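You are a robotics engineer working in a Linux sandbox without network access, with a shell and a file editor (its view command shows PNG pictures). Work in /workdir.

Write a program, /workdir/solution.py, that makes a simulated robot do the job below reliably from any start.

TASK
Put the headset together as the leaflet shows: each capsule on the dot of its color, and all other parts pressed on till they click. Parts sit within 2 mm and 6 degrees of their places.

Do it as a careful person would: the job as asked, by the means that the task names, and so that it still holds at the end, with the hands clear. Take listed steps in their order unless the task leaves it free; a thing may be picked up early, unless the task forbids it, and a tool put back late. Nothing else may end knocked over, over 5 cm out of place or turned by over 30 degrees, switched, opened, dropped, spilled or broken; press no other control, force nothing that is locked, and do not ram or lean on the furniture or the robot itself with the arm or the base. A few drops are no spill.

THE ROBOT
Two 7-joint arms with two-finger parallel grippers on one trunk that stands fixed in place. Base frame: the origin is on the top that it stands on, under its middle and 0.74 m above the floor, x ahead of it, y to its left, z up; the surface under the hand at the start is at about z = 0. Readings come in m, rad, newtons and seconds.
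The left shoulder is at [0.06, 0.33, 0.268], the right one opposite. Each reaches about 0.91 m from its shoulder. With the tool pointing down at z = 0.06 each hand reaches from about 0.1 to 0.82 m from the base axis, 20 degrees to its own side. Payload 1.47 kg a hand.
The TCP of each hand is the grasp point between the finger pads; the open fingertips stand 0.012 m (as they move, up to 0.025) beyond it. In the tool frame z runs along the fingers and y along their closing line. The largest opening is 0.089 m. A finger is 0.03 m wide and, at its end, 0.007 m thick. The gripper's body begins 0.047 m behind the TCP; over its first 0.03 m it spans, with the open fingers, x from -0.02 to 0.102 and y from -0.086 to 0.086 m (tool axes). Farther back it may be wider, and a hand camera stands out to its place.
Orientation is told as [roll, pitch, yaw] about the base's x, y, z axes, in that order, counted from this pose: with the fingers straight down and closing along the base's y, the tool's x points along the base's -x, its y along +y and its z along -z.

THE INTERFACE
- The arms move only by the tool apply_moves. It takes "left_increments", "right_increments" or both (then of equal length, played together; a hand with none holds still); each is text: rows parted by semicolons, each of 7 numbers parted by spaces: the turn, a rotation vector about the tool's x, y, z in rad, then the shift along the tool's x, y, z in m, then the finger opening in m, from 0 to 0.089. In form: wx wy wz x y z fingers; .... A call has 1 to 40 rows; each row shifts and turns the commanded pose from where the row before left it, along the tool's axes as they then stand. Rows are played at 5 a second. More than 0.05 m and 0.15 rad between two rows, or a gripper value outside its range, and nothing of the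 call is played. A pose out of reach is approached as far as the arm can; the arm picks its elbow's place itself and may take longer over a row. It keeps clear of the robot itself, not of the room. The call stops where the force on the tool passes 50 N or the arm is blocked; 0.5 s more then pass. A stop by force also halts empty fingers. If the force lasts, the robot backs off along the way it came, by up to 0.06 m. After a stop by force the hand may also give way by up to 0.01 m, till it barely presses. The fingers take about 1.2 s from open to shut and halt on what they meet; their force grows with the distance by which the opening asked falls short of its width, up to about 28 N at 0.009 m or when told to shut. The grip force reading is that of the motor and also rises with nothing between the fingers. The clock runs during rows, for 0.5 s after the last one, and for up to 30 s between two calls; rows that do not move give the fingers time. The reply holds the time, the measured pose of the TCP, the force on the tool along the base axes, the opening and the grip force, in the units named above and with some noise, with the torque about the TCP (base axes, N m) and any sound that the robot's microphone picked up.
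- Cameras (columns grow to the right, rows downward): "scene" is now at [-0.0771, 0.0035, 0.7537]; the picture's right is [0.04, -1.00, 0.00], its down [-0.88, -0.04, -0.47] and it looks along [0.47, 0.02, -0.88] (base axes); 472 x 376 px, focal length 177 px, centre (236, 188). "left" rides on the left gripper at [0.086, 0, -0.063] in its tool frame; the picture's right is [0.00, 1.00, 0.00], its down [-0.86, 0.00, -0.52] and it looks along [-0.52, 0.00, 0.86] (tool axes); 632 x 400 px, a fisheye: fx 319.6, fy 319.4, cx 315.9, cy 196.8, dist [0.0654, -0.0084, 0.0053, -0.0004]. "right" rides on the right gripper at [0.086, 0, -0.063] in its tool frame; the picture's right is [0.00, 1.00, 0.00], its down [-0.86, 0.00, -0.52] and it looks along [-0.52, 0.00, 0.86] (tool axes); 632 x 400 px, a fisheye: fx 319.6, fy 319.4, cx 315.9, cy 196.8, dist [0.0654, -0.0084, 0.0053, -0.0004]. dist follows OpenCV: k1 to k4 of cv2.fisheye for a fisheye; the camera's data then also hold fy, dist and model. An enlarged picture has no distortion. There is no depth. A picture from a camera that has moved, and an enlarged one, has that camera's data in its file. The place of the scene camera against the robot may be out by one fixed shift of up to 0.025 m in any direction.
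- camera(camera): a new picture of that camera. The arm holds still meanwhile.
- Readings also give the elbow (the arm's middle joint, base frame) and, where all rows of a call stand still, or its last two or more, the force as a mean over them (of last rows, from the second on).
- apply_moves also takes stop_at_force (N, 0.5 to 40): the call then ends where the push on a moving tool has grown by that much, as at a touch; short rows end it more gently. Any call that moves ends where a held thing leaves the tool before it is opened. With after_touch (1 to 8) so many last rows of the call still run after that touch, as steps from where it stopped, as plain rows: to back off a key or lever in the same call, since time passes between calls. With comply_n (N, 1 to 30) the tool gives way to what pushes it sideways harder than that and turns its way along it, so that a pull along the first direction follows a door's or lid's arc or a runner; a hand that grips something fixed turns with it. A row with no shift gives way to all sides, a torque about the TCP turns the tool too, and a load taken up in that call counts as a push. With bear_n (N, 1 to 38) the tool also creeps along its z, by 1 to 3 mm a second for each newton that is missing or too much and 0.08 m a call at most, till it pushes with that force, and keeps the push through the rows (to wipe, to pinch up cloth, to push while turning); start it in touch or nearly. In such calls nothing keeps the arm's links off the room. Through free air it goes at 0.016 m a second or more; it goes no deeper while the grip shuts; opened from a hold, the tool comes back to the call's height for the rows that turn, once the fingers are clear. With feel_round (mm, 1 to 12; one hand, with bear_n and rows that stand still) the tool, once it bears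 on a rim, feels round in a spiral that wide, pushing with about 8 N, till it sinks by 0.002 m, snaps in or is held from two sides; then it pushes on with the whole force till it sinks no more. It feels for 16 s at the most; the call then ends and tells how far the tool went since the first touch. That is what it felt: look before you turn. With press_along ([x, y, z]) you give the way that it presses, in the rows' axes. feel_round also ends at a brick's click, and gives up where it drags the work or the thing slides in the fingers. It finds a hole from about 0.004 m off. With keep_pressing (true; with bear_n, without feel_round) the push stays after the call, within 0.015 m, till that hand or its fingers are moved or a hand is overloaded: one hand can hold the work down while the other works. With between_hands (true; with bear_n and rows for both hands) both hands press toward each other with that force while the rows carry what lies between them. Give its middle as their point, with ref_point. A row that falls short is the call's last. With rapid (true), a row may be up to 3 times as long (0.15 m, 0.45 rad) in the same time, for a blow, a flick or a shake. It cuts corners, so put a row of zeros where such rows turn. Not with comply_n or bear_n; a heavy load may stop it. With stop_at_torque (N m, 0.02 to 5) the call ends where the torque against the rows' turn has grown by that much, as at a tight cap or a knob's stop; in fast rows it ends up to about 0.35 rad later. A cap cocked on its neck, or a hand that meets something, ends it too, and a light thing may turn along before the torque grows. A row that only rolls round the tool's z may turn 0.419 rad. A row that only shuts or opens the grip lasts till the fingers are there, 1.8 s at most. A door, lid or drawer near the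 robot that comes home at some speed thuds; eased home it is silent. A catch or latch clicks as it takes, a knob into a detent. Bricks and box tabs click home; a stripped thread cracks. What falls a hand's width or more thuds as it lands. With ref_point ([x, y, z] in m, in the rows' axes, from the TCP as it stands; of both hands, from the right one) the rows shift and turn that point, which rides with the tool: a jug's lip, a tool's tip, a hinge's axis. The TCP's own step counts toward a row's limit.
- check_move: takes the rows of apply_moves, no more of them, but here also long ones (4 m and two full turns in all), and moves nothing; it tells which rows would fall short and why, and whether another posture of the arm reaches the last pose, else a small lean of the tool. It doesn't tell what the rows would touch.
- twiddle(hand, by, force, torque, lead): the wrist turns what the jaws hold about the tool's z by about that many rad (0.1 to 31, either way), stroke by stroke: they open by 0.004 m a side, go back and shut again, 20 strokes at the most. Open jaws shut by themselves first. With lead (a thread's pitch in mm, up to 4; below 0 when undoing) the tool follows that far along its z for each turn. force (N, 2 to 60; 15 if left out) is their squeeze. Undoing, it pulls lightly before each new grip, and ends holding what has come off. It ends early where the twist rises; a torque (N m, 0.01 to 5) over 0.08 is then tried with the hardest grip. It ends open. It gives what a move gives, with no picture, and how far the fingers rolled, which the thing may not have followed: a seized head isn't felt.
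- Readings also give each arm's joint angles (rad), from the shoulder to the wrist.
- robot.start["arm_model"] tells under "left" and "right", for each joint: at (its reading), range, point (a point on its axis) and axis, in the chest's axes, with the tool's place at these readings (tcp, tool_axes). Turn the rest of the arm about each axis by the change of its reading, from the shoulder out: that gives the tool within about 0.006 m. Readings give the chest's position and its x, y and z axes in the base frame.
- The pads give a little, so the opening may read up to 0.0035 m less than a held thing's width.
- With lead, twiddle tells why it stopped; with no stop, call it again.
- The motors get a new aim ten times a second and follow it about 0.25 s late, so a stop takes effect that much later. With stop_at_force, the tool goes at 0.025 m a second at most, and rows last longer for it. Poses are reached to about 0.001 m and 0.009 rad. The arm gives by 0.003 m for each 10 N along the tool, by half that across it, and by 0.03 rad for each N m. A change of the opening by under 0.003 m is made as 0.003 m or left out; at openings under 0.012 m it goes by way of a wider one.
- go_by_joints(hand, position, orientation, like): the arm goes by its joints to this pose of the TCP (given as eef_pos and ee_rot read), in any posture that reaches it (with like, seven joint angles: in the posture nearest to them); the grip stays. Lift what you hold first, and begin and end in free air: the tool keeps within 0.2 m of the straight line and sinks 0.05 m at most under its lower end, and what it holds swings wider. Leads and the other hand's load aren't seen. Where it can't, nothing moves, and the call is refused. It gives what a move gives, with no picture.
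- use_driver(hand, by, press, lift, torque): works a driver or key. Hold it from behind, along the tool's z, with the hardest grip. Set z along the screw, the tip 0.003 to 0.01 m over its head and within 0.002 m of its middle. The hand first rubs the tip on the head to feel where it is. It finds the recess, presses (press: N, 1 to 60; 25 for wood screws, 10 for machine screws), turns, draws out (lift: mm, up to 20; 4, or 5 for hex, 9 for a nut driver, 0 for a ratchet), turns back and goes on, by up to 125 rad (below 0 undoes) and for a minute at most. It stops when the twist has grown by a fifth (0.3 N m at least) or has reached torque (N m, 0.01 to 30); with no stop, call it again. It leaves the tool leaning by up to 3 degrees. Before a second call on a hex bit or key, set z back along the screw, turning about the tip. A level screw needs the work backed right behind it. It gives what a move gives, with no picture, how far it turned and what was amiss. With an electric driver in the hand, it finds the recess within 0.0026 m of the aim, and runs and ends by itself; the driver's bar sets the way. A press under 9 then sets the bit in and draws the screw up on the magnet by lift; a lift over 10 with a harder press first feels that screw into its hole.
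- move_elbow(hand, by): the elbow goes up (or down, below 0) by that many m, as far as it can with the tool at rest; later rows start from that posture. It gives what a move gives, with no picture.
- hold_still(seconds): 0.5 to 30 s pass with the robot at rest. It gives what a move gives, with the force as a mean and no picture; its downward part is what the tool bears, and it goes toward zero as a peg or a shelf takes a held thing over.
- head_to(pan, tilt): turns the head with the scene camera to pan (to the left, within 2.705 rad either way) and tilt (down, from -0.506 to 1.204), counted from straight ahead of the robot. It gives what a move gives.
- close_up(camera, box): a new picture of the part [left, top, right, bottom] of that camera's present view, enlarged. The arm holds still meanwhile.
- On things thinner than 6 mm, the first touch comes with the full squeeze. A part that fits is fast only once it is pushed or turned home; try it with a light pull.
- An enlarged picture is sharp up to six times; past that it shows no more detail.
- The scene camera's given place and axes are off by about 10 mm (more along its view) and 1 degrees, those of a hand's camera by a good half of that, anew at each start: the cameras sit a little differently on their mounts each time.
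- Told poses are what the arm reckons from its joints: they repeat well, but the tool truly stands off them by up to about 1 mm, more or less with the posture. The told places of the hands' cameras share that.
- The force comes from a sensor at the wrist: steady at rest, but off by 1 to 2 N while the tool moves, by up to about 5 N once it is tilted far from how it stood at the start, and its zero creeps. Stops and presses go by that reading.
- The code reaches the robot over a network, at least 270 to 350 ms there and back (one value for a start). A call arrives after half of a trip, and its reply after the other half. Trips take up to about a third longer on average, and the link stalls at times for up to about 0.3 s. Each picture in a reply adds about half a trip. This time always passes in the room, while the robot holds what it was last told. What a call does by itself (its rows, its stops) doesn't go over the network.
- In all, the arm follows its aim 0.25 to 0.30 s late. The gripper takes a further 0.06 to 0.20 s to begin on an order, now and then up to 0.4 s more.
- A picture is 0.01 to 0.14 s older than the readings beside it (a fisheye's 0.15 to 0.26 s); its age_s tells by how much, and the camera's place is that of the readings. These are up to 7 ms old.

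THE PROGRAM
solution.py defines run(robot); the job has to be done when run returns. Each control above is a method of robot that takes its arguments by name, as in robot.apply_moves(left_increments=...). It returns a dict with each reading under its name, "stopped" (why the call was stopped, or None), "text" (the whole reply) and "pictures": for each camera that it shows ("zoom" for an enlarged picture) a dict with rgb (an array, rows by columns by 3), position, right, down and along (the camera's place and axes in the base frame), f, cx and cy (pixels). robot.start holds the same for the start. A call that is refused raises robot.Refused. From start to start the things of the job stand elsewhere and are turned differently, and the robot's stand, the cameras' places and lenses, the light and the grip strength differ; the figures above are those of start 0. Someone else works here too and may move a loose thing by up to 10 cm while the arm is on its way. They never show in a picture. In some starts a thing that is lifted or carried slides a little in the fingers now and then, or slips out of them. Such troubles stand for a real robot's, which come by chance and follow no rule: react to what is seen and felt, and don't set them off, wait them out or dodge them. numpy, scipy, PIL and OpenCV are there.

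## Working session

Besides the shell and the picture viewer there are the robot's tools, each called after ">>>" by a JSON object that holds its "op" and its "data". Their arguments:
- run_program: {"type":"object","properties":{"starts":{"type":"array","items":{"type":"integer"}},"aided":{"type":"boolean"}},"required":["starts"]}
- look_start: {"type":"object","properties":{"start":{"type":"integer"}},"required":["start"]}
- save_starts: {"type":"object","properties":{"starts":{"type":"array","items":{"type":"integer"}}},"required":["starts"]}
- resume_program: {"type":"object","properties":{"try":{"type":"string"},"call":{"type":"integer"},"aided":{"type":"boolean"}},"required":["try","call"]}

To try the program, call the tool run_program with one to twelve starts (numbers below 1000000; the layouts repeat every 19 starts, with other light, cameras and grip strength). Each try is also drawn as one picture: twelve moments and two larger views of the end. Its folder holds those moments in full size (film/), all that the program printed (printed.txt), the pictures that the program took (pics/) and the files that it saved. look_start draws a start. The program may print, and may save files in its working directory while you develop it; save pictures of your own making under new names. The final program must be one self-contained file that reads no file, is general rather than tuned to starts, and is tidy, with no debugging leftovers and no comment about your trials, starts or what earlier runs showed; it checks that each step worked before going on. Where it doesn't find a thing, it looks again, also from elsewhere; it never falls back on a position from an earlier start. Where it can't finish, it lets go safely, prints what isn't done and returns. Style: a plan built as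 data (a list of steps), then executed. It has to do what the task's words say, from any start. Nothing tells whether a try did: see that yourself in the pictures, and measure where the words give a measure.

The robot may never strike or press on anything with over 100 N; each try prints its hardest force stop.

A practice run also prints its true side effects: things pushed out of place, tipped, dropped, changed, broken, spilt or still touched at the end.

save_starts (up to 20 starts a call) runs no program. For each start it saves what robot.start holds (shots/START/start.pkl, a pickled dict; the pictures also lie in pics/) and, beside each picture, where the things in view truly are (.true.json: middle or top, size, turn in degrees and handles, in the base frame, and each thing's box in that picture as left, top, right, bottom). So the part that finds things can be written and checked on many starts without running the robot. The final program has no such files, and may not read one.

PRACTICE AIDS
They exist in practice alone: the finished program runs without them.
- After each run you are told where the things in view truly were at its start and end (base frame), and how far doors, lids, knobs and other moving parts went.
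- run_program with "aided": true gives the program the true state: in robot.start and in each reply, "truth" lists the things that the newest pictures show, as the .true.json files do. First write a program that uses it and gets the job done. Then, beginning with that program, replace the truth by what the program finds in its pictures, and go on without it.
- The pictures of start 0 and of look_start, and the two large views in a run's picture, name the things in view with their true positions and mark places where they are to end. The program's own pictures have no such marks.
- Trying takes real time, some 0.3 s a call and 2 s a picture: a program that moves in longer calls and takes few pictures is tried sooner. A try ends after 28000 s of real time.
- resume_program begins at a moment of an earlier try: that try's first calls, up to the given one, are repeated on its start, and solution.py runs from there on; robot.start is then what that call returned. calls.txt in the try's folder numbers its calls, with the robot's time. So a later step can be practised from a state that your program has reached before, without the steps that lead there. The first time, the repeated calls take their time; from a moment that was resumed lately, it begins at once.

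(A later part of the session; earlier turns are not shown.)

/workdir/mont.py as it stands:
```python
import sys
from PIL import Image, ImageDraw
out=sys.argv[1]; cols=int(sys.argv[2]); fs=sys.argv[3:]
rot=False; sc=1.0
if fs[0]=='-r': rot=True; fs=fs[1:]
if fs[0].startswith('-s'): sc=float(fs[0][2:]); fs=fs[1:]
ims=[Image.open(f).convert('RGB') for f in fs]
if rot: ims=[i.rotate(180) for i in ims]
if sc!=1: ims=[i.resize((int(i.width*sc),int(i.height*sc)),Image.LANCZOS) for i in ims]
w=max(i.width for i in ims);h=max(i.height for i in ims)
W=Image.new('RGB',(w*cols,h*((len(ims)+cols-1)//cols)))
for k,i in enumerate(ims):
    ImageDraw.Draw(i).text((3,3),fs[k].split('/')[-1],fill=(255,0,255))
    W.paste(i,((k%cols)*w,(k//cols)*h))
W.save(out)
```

```bash
cd /workdir/runs/004_start0; cat printed.txt | cut -c1-200; cd pics; ls *zoom.png; fs=($(ls *zoom.png)); python3 /workdir/mont.py /workdir/pics/m1.png 3 -r ${fs[@]:0:6};python3 /workdir/mont.py /workdir/pics/m2.png 3 -r ${fs[@]:6:6};python3 /workdir/mont.py /workdir/pics/m3.png 3 -r ${fs[@]:12:5};python3 /workdir/mont.py /workdir/pics/m4.png 3 -r ${fs[@]:17:6};python3 /workdir/mont.py /workdir/pics/m5.png 2 -r ${fs[@]:23:6}
```

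```text
right goal [ 0.35 -0.35  0.3 ] got [0.35, -0.3496, 0.3003] [0.002, -0.004, -0.002] None [0.1, 0.1, 0.1] 0.0889 [6.283, -1.396]
left goal [0.4361 0.019  0.2066] got [0.4359, 0.0188, 0.2061] [0.002, 0.545, -0.004] None [0.1, 0.2, -0.2] 0.0889 [0.349, -6.109]
zoom [187, 69, 443, 325] 2.25 times; it has an f, cx and cy of its own (632, 632, 3)
left goal [0.3661 0.075  0.1066] got [0.3661, 0.0748, 0.1067] [-0.005, 0.539, 0.0] None [0.1, 0.2, 0.2] 0.0889 [0.349, -6.283]
zoom [245, 124, 389, 268] 4.26 times; it has an f, cx and cy of its own (632, 632, 3)
zoom [104, 161, 202, 259] 5.02 times; it has an f, cx and cy of its own (632, 632, 3)
left goal [0.3128 0.075  0.1047] got [0.3124, 0.075, 0.1052] [0.0, 0.002, 0.0] None [0.3, 0.1, 0.0] 0.0889 [0.698, -6.109]
zoom [240, 121, 391, 272] 4.06 times; it has an f, cx and cy of its own (632, 632, 3)
left goal [0.2448 0.075  0.0928] got [0.2446, 0.075, 0.0924] [0.004, -0.551, 0.0] None [0.3, 0.1, 0.0] 0.0889 [1.92, -2.618]
zoom [246, 128, 383, 265] 4.49 times; it has an f, cx and cy of its own (632, 632, 3)
left goal [0.2959 0.1498 0.0928] got [0.2965, 0.1502, 0.0931] [0.0, -0.552, -1.197] None [0.1, -0.1, 0.5] 0.0889 [0.524, -5.411]
zoom [245, 127, 382, 264] 4.49 times; it has an f, cx and cy of its own (632, 632, 3)
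left goal [0.35 0.2  0.15] got [0.35, 0.1996, 0.1498] [-0.002, 0.0, -0.002] None [0.2, 0.0, 0.0] 0.0889 [3.316, -3.84]
left goal [0.2961 0.237  0.1106] got [0.2961, 0.2369, 0.1111] [0.0, 0.541, -0.004] None [0.2, 0.2, 0.1] 0.0889 [3.142, -3.84]
zoom [275, 156, 355, 236] 7.38 times; it has an f, cx and cy of its own (632, 632, 3)
left goal [0.2428 0.237  0.1087] got [0.2421, 0.2374, 0.1084] [0.004, 0.003, 0.003] None [0.1, 0.1, 0.0] 0.0889 [3.316, -4.014]
zoom [272, 156, 356, 240] 7.38 times; it has an f, cx and cy of its own (632, 632, 3)
left goal [0.2116 0.3045 0.0968] got [0.2336, 0.2577, 0.1053] [-0.057, -0.164, -0.292] None [0.4, 0.0, 0.1] 0.0889 [2.967, -1.047]
zoom [260, 151, 344, 236] 7.34 times; it has an f, cx and cy of its own (632, 632, 3)
left goal [0.35 0.2  0.15] got [0.3502, 0.2001, 0.1501] [0.0, 0.001, -0.002] None [0.2, 0.3, -0.2] 0.0889 [3.316, -3.84]
left goal [0.3761 0.202  0.1096] got [0.3759, 0.2022, 0.1094] [0.0, 0.543, 0.0] None [0.2, 0.1, 0.1] 0.0889 [3.142, -3.491]
zoom [251, 133, 379, 261] 4.83 times; it has an f, cx and cy of its own (632, 632, 3)
left goal [0.3228 0.202  0.1077] got [0.3221, 0.2015, 0.1073] [0.0, 0.0, 0.005] None [0.5, 0.1, 0.1] 0.0889 [3.316, -3.84]
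zoom [249, 130, 383, 265] 4.57 times; it has an f, cx and cy of its own (632, 632, 3)
left goal [0.2916 0.2695 0.0958] got [0.2931, 0.27, 0.0962] [-0.004, -0.552, -0.996] None [0.3, -0.1, 0.3] 0.0889 [0.524, -5.585]
zoom [252, 134, 374, 256] 5.07 times; it has an f, cx and cy of its own (632, 632, 3)
left goal [0.35 0.2  0.15] got [0.3493, 0.1987, 0.1504] [0.002, -0.004, 0.0] None [0.2, 0.3, -0.3] 0.0889 [3.316, -3.84]
left goal [0.5411 0.349  0.1136] got [0.512, 0.3275, 0.1176] [-0.002, 0.461, -0.004] None [0.3, 0.1, 0.1] 0.0889 [2.967, -3.142]
zoom [256, 135, 443, 322] 3.13 times; it has an f, cx and cy of its own (632, 632, 3)
left goal [0.4878 0.349  0.1117] got [0.4877, 0.3489, 0.1108] [0.004, -0.002, -0.002] None [0.3, 0.0, 0.1] 0.0889 [2.793, -4.014]
zoom [213, 95, 416, 298] 2.94 times; it has an f, cx and cy of its own (632, 632, 3)
left goal [0.4198 0.349  0.0998] got [0.4198, 0.349, 0.1005] [-0.003, -0.55, 0.005] None [0.4, 0.1, 0.0] 0.0889 [2.793, -5.061]
zoom [224, 104, 407, 287] 3.30 times; it has an f, cx and cy of its own (632, 632, 3)
left goal [0.35 0.2  0.15] got [0.3501, 0.2002, 0.1495] [-0.038, 0.016, -0.002] None [0.5, 0.2, 0.2] 0.0889 [1.222, -5.76]
left goal [0.4709 0.2742 0.0998] got [0.4711, 0.2762, 0.1048] [0.003, -0.59, 1.194] None [0.4, 0.1, -0.3] 0.0889 [4.538, -2.443]
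zoom [223, 89, 407, 273] 3.25 times; it has an f, cx and cy of its own (632, 632, 3)
left goal [0.4386 0.4007 0.0998] got [0.4376, 0.4008, 0.1] [-0.002, -0.553, -0.695] None [0.2, -0.2, 0.4] 0.0889 [0.524, -5.411]
zoom [225, 105, 407, 287] 3.32 times; it has an f, cx and cy of its own (632, 632, 3)
left goal [0.35 0.35 0.3 ] got [0.3497, 0.349, 0.2995] [0.002, -0.005, 0.002] None [0.3, 0.1, 0.2] 0.0889 [2.793, -4.014]
right goal [ 0.3681 -0.118   0.1096] got [0.368, -0.1183, 0.1091] [-0.002, 0.543, 0.0] None [0.1, -0.4, -0.1] 0.0889 [6.283, 0.0]
zoom [260, 140, 372, 253] 5.50 times; it has an f, cx and cy of its own (632, 632, 3)
right goal [ 0.3148 -0.118   0.1077] got [0.3154, -0.1178, 0.108] [0.003, 0.003, -0.005] None [0.2, -0.3, -0.1] 0.0889 [5.585, -1.396]
zoom [256, 137, 374, 255] 5.26 times; it has an f, cx and cy of its own (632, 632, 3)
right goal [ 0.2566 -0.1565  0.0958] got [0.2693, -0.1477, 0.0986] [0.026, -0.435, 0.387] None [0.0, -0.4, -0.2] 0.0889 [0.175, -1.222]
zoom [265, 144, 375, 255] 5.60 times; it has an f, cx and cy of its own (632, 632, 3)
right goal [ 0.35 -0.2   0.15] got [0.3497, -0.201, 0.15] [-0.003, 0.0, -0.002] None [-0.1, -0.8, -0.3] 0.0889 [6.283, -1.222]
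right goal [ 0.4141 -0.193   0.1136] got [0.4139, -0.193, 0.1132] [-0.002, 0.545, -0.002] None [0.0, -0.5, -0.5] 0.0889 [6.283, 0.0]
zoom [276, 157, 356, 237] 7.38 times; it has an f, cx and cy of its own (632, 632, 3)
right goal [ 0.3608 -0.193   0.1117] got [0.3607, -0.1924, 0.1122] [0.002, -0.004, 0.0] None [-0.1, -0.4, -0.3] 0.0889 [5.934, -1.047]
zoom [272, 153, 356, 237] 7.38 times; it has an f, cx and cy of its own (632, 632, 3)
right goal [ 0.3026 -0.2315  0.0998] got [0.3124, -0.2253, 0.1017] [0.023, -0.456, 0.403] None [0.0, -0.7, 0.1] 0.0889 [5.411, -0.524]
zoom [282, 161, 360, 239] 7.38 times; it has an f, cx and cy of its own (632, 632, 3)
right goal [ 0.35 -0.2   0.15] got [0.3504, -0.1992, 0.1501] [0.0, -0.003, 0.004] None [-0.1, -0.4, -0.2] 0.0889 [6.283, -1.396]
right goal [0.42 0.02 0.16] got [0.4199, 0.0194, 0.1602] [-0.002, -0.498, -0.003] None [0.0, -0.7, -0.1] 0.0889 [4.538, -1.571]
003_zoom.png
006_zoom.png
007_zoom.png
009_zoom.png
012_zoom.png
014_zoom.png
018_zoom.png
020_zoom.png
023_zoom.png
027_zoom.png
029_zoom.png
032_zoom.png
036_zoom.png
038_zoom.png
041_zoom.png
045_zoom.png
048_zoom.png
052_zoom.png
054_zoom.png
057_zoom.png
060_zoom.png
063_zoom.png
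066_zoom.png
069_zoom.png
070_zoom.png
072_zoom.png
073_zoom.png
```

View /workdir/pics/m1.png

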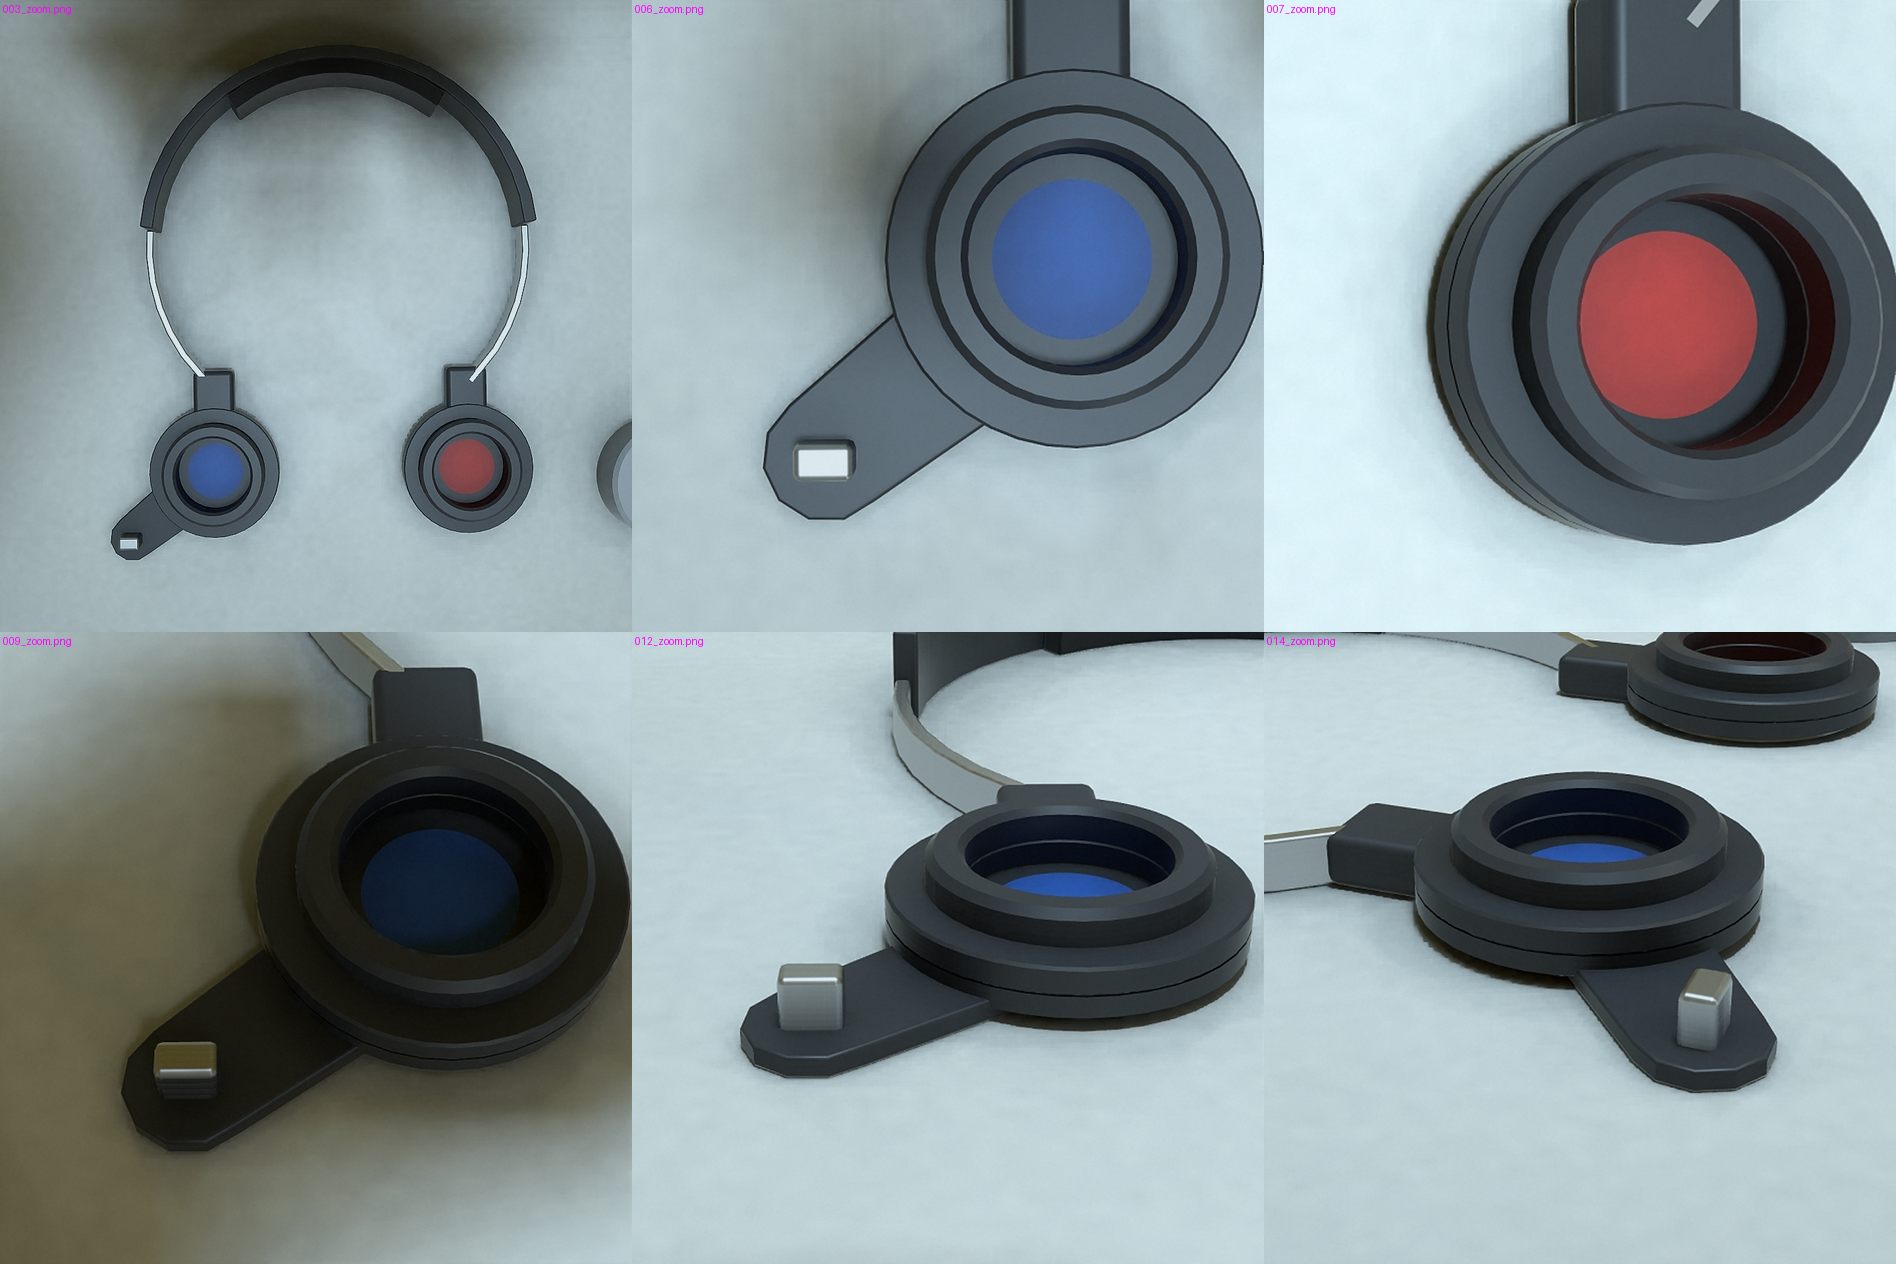

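View /workdir/pics/m2.png

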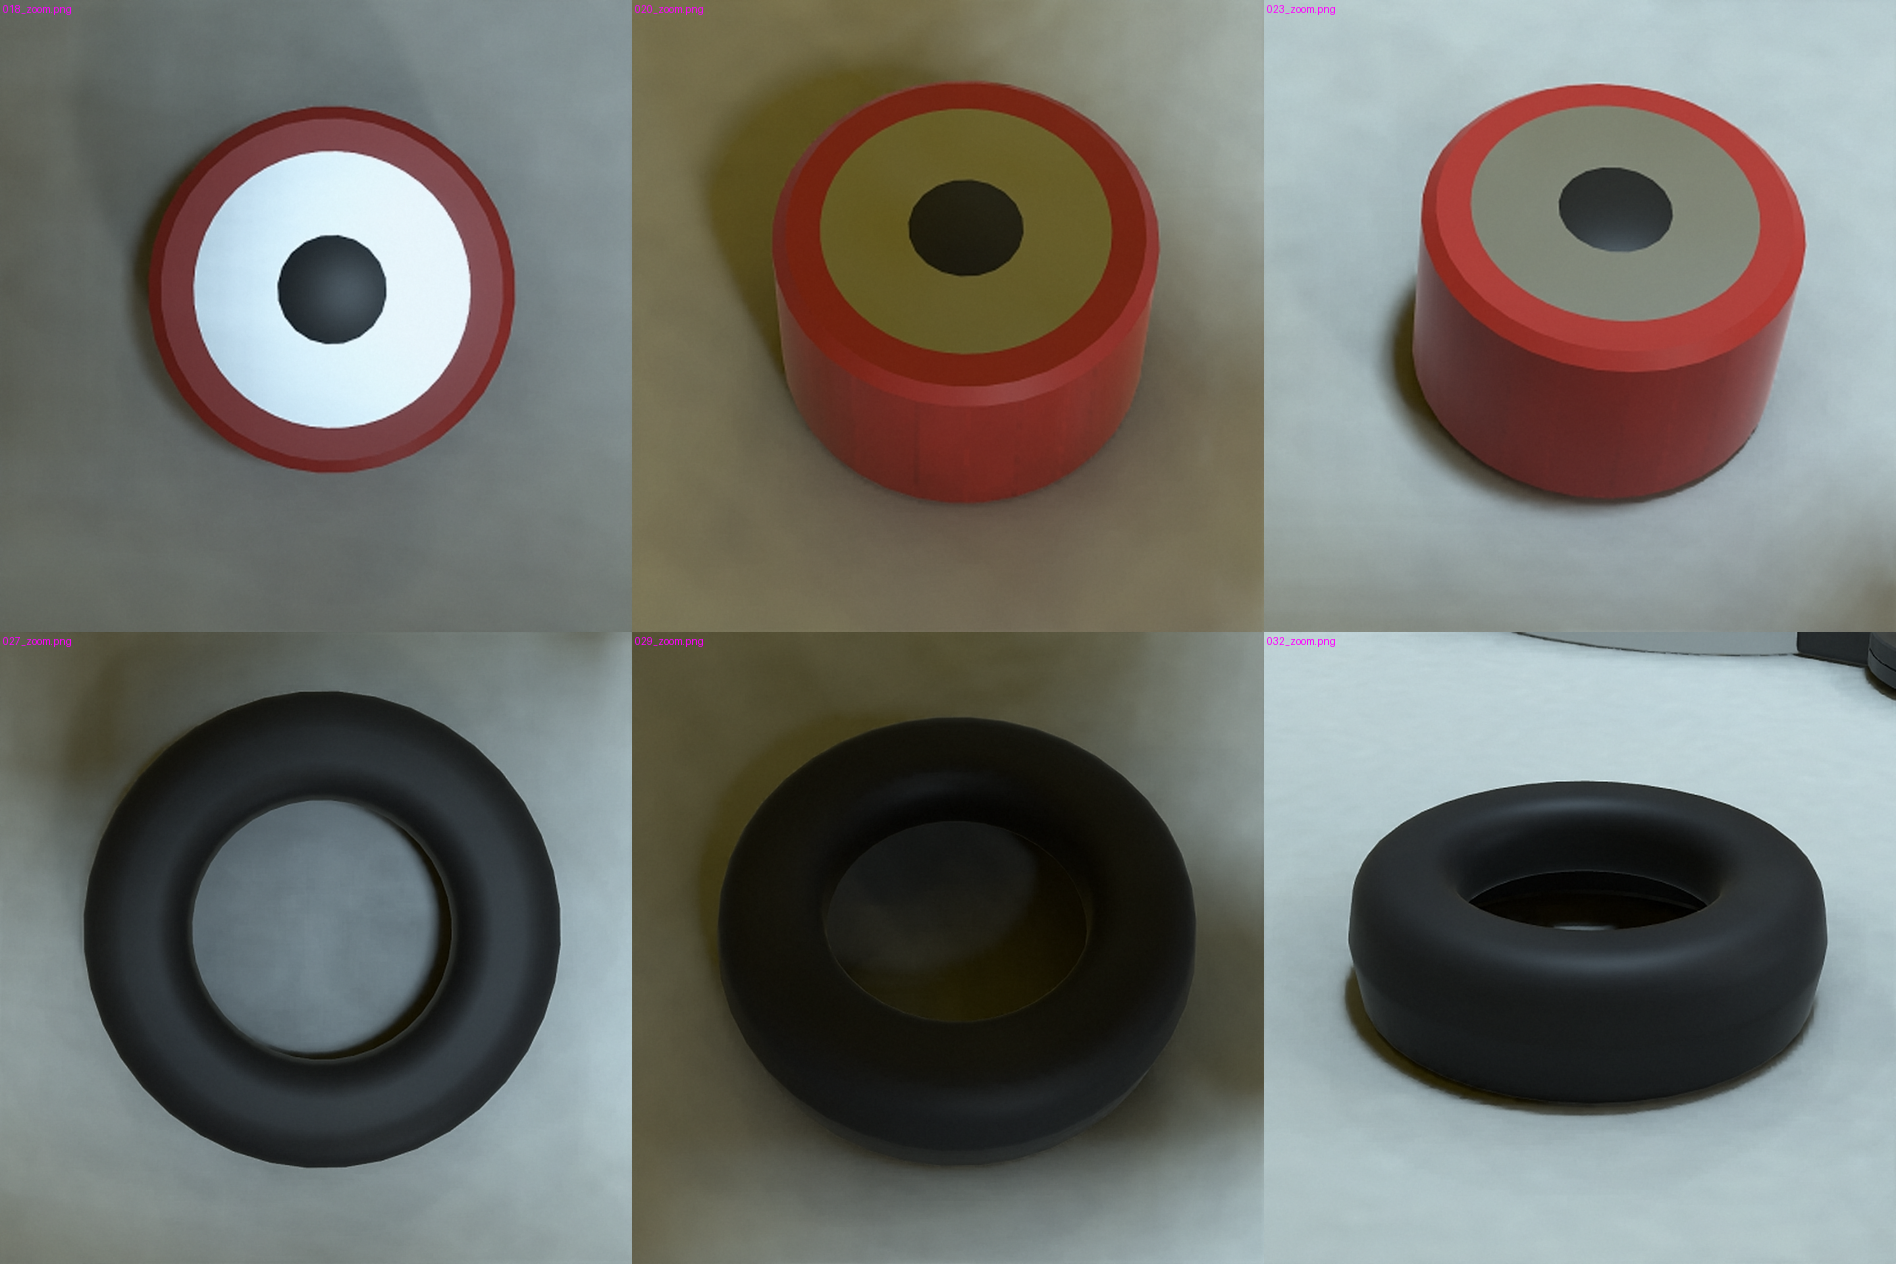

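View /workdir/pics/m3.png

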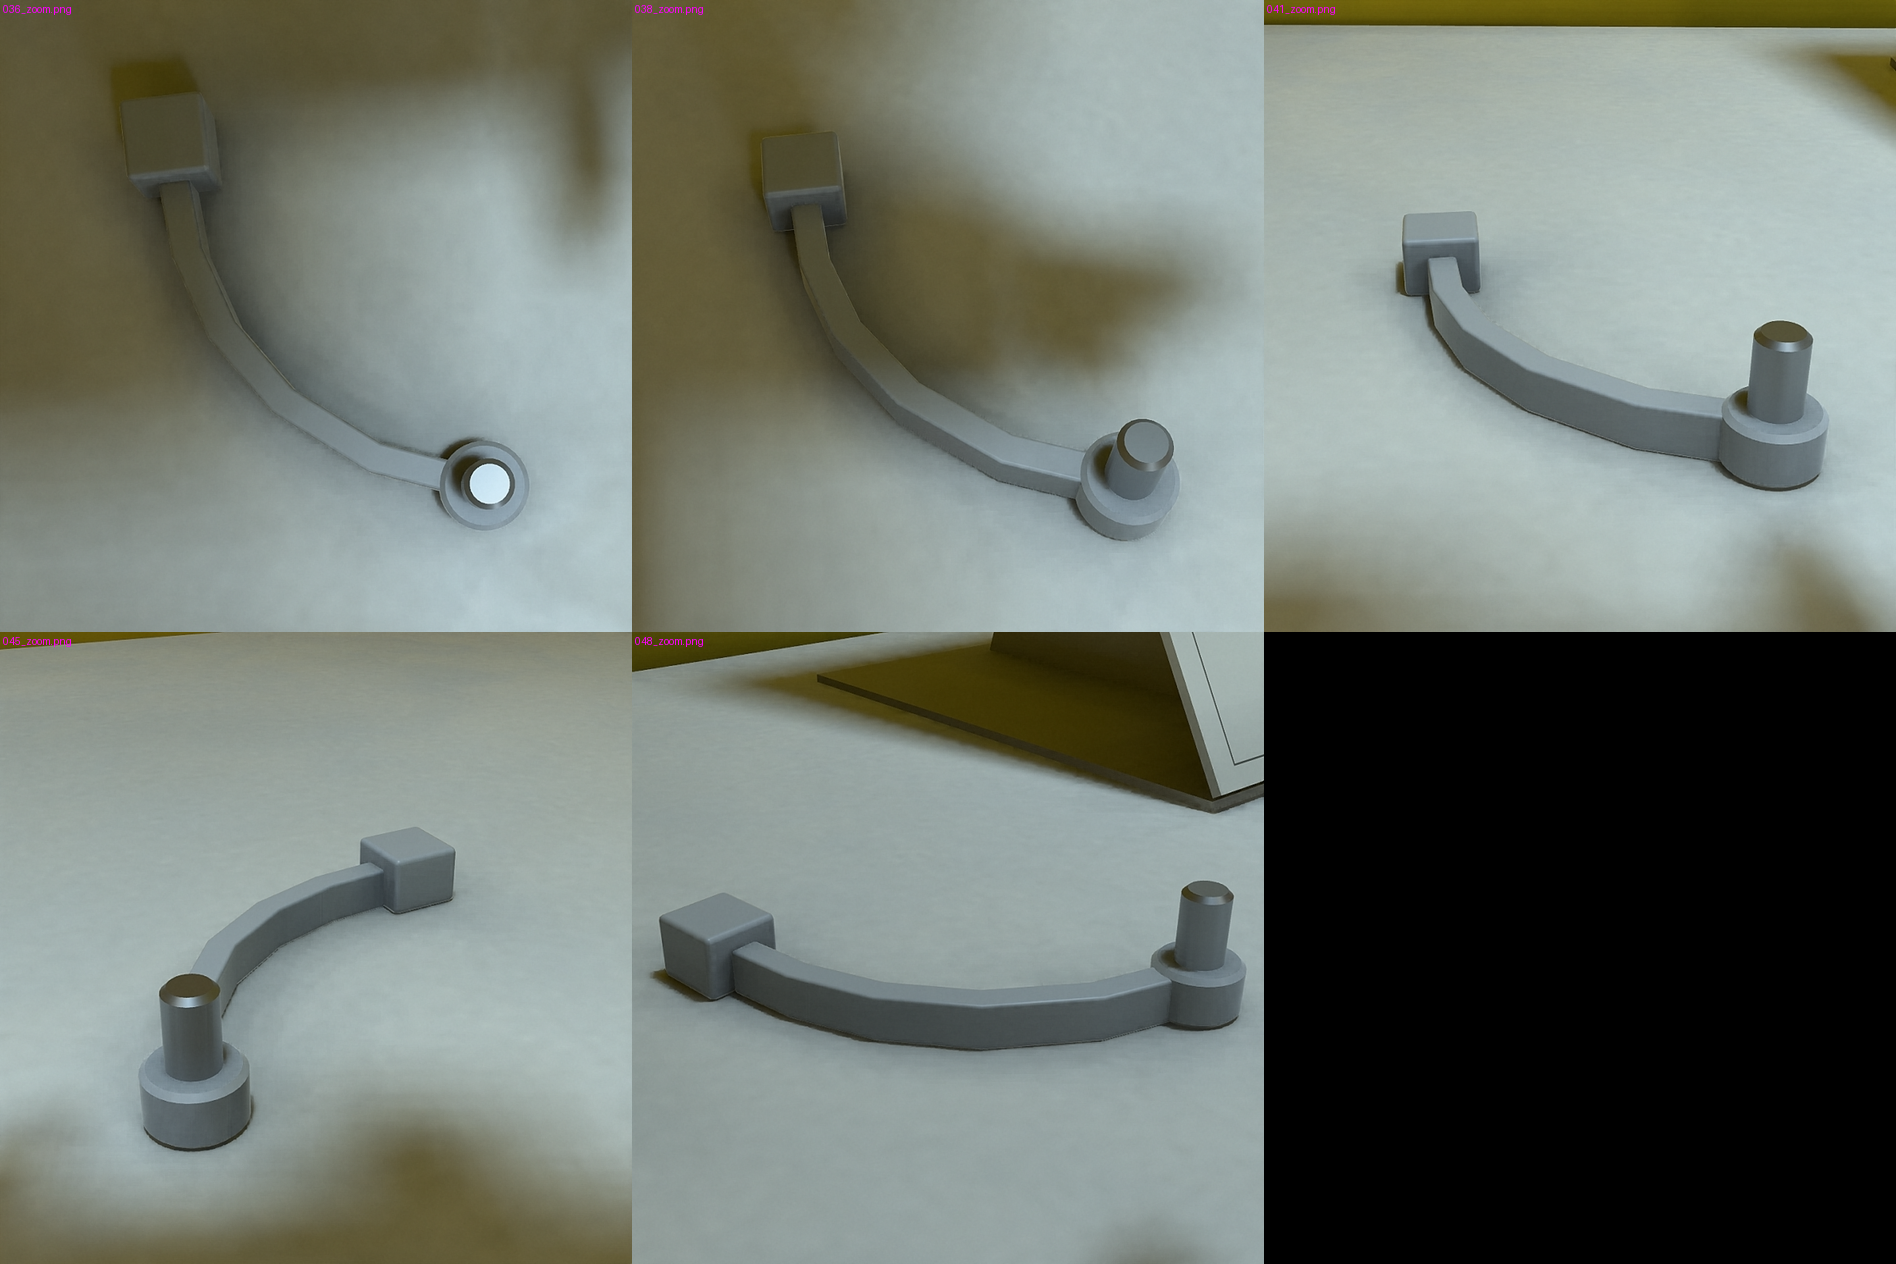

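View /workdir/pics/m4.png

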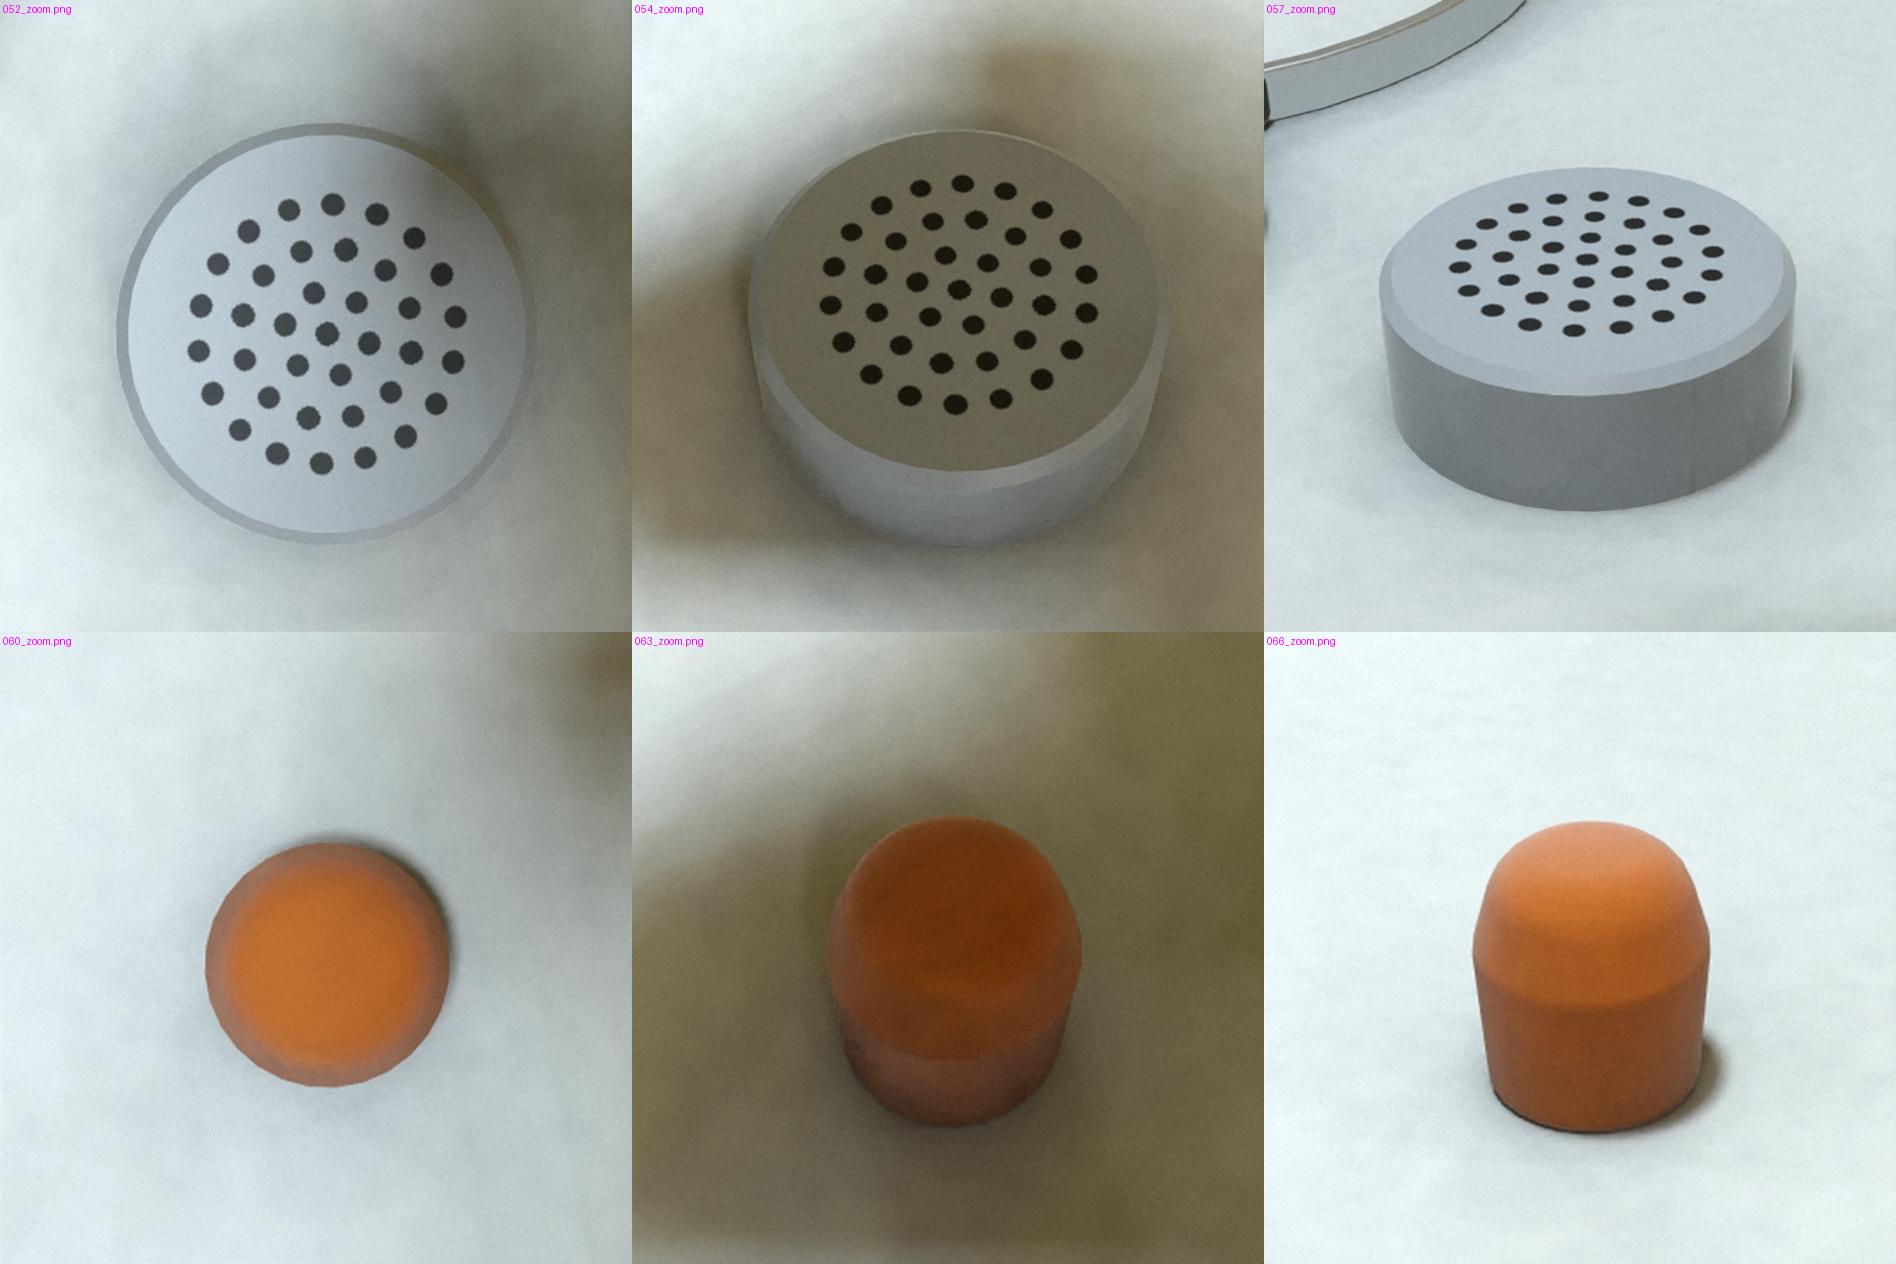

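```bash
cd /workdir/runs/004_start0/pics; python3 /workdir/mont.py /workdir/pics/m5.png 2 -r 069_zoom.png 070_zoom.png; cd /workdir; python3 -c "
import pickle
for s in range(0,19,3):
    d=pickle.load(open(f'shots/{s}/start.pkl','rb'))
    for c,p in d['pictures'].items(): print(s,c,p['f'],p.get('fy'),p['cx'],p['cy'],p.get('dist'),p['rgb'].shape,p['position'])
"; cat runs/004_start0/pics/006_zoom.json; python3 -c "import cv2,scipy,numpy;print(cv2.__version__,scipy.__version__,numpy.__version__)"
```

```text
0 scene 176.9 None 236.0 188.0 None (376, 472, 3) [-0.0771  0.0035  0.7537]
0 right 319.6 319.4 315.9 196.8 [ 0.0654 -0.0084  0.0053 -0.0004] (400, 632, 3) [ 0.3484 -0.1575  0.3151]
0 left 319.6 319.4 315.9 196.8 [ 0.0654 -0.0084  0.0053 -0.0004] (400, 632, 3) [0.335  0.1931 0.329 ]
3 scene 177.1 None 236.0 188.0 None (376, 472, 3) [-0.0818 -0.0033  0.7502]
3 right 319.6 319.4 315.9 196.8 [ 0.0654 -0.0084  0.0053 -0.0004] (400, 632, 3) [ 0.3274 -0.2627  0.408 ]
3 left 319.6 319.4 315.9 196.8 [ 0.0654 -0.0084  0.0053 -0.0004] (400, 632, 3) [0.3707 0.0676 0.3194]
6 scene 237.2 None 236.0 188.0 None (376, 472, 3) [-0.0734  0.0077  0.757 ]
6 right 319.6 319.4 315.9 196.8 [ 0.0654 -0.0084  0.0053 -0.0004] (400, 632, 3) [ 0.2946 -0.09    0.3731]
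6 left 319.6 319.4 315.9 196.8 [ 0.0654 -0.0084  0.0053 -0.0004] (400, 632, 3) [0.3401 0.1837 0.3461]
9 scene 176.8 None 236.0 188.0 None (376, 472, 3) [-0.0835 -0.0163  0.7501]
9 right 319.6 319.4 315.9 196.8 [ 0.0654 -0.0084  0.0053 -0.0004] (400, 632, 3) [ 0.3    -0.4641  0.36  ]
9 left 319.6 319.4 315.9 196.8 [ 0.0654 -0.0084  0.0053 -0.0004] (400, 632, 3) [ 0.377  -0.0152  0.3252]
12 scene 176.7 None 236.0 188.0 None (376, 472, 3) [-0.0856  0.0607  0.7658]
12 right 319.6 319.4 315.9 196.8 [ 0.0654 -0.0084  0.0053 -0.0004] (400, 632, 3) [0.3737 0.0085 0.3624]
12 left 319.6 319.4 315.9 196.8 [ 0.0654 -0.0084  0.0053 -0.0004] (400, 632, 3) [0.2058 0.4402 0.3262]
15 scene 183.9 None 236.0 188.0 None (376, 472, 3) [-0.0788  0.0171  0.7538]
15 right 319.6 319.4 315.9 196.8 [ 0.0654 -0.0084  0.0053 -0.0004] (400, 632, 3) [ 0.3677 -0.0913  0.3449]
15 left 319.6 319.4 315.9 196.8 [ 0.0654 -0.0084  0.0053 -0.0004] (400, 632, 3) [0.2517 0.197  0.4094]
18 scene 180.6 None 236.0 188.0 None (376, 472, 3) [-0.0798 -0.0266  0.755 ]
18 right 319.6 319.4 315.9 196.8 [ 0.0654 -0.0084  0.0053 -0.0004] (400, 632, 3) [ 0.2503 -0.4682  0.4119]
18 left 319.6 319.4 315.9 196.8 [ 0.0654 -0.0084  0.0053 -0.0004] (400, 632, 3) [ 0.3747 -0.0408  0.3138]
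{"position": [0.3253, 0.0744, 0.2049], "right": [-0.004, 1.0, -0.0044], "down": [1.0, 0.004, 0.004], "along": [0.0041, -0.0044, -1.0], "f": 1362.8, "cx": 310.6, "cy": 319.4, "age_s": 0.179}4.12.0 1.16.1 2.3.5
```

View /workdir/pics/m5.png

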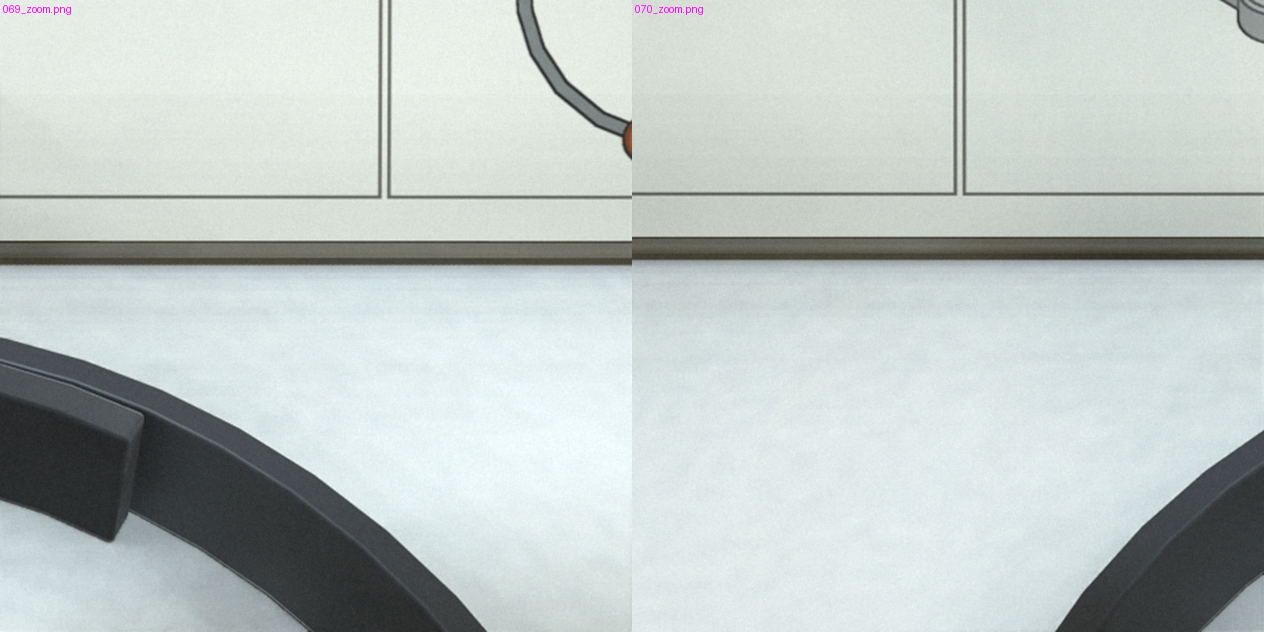

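>>> {"op": "save_starts", "data": {"starts": [19,38,20,31]}}

```text
shots/19: start.pkl, pics/000_scene.true.json, pics/000_right.true.json, pics/000_left.true.json
shots/38: start.pkl, pics/000_scene.true.json, pics/000_right.true.json, pics/000_left.true.json
shots/20: start.pkl, pics/000_scene.true.json, pics/000_right.true.json, pics/000_left.true.json
shots/31: start.pkl, pics/000_scene.true.json, pics/000_right.true.json, pics/000_left.true.json
```

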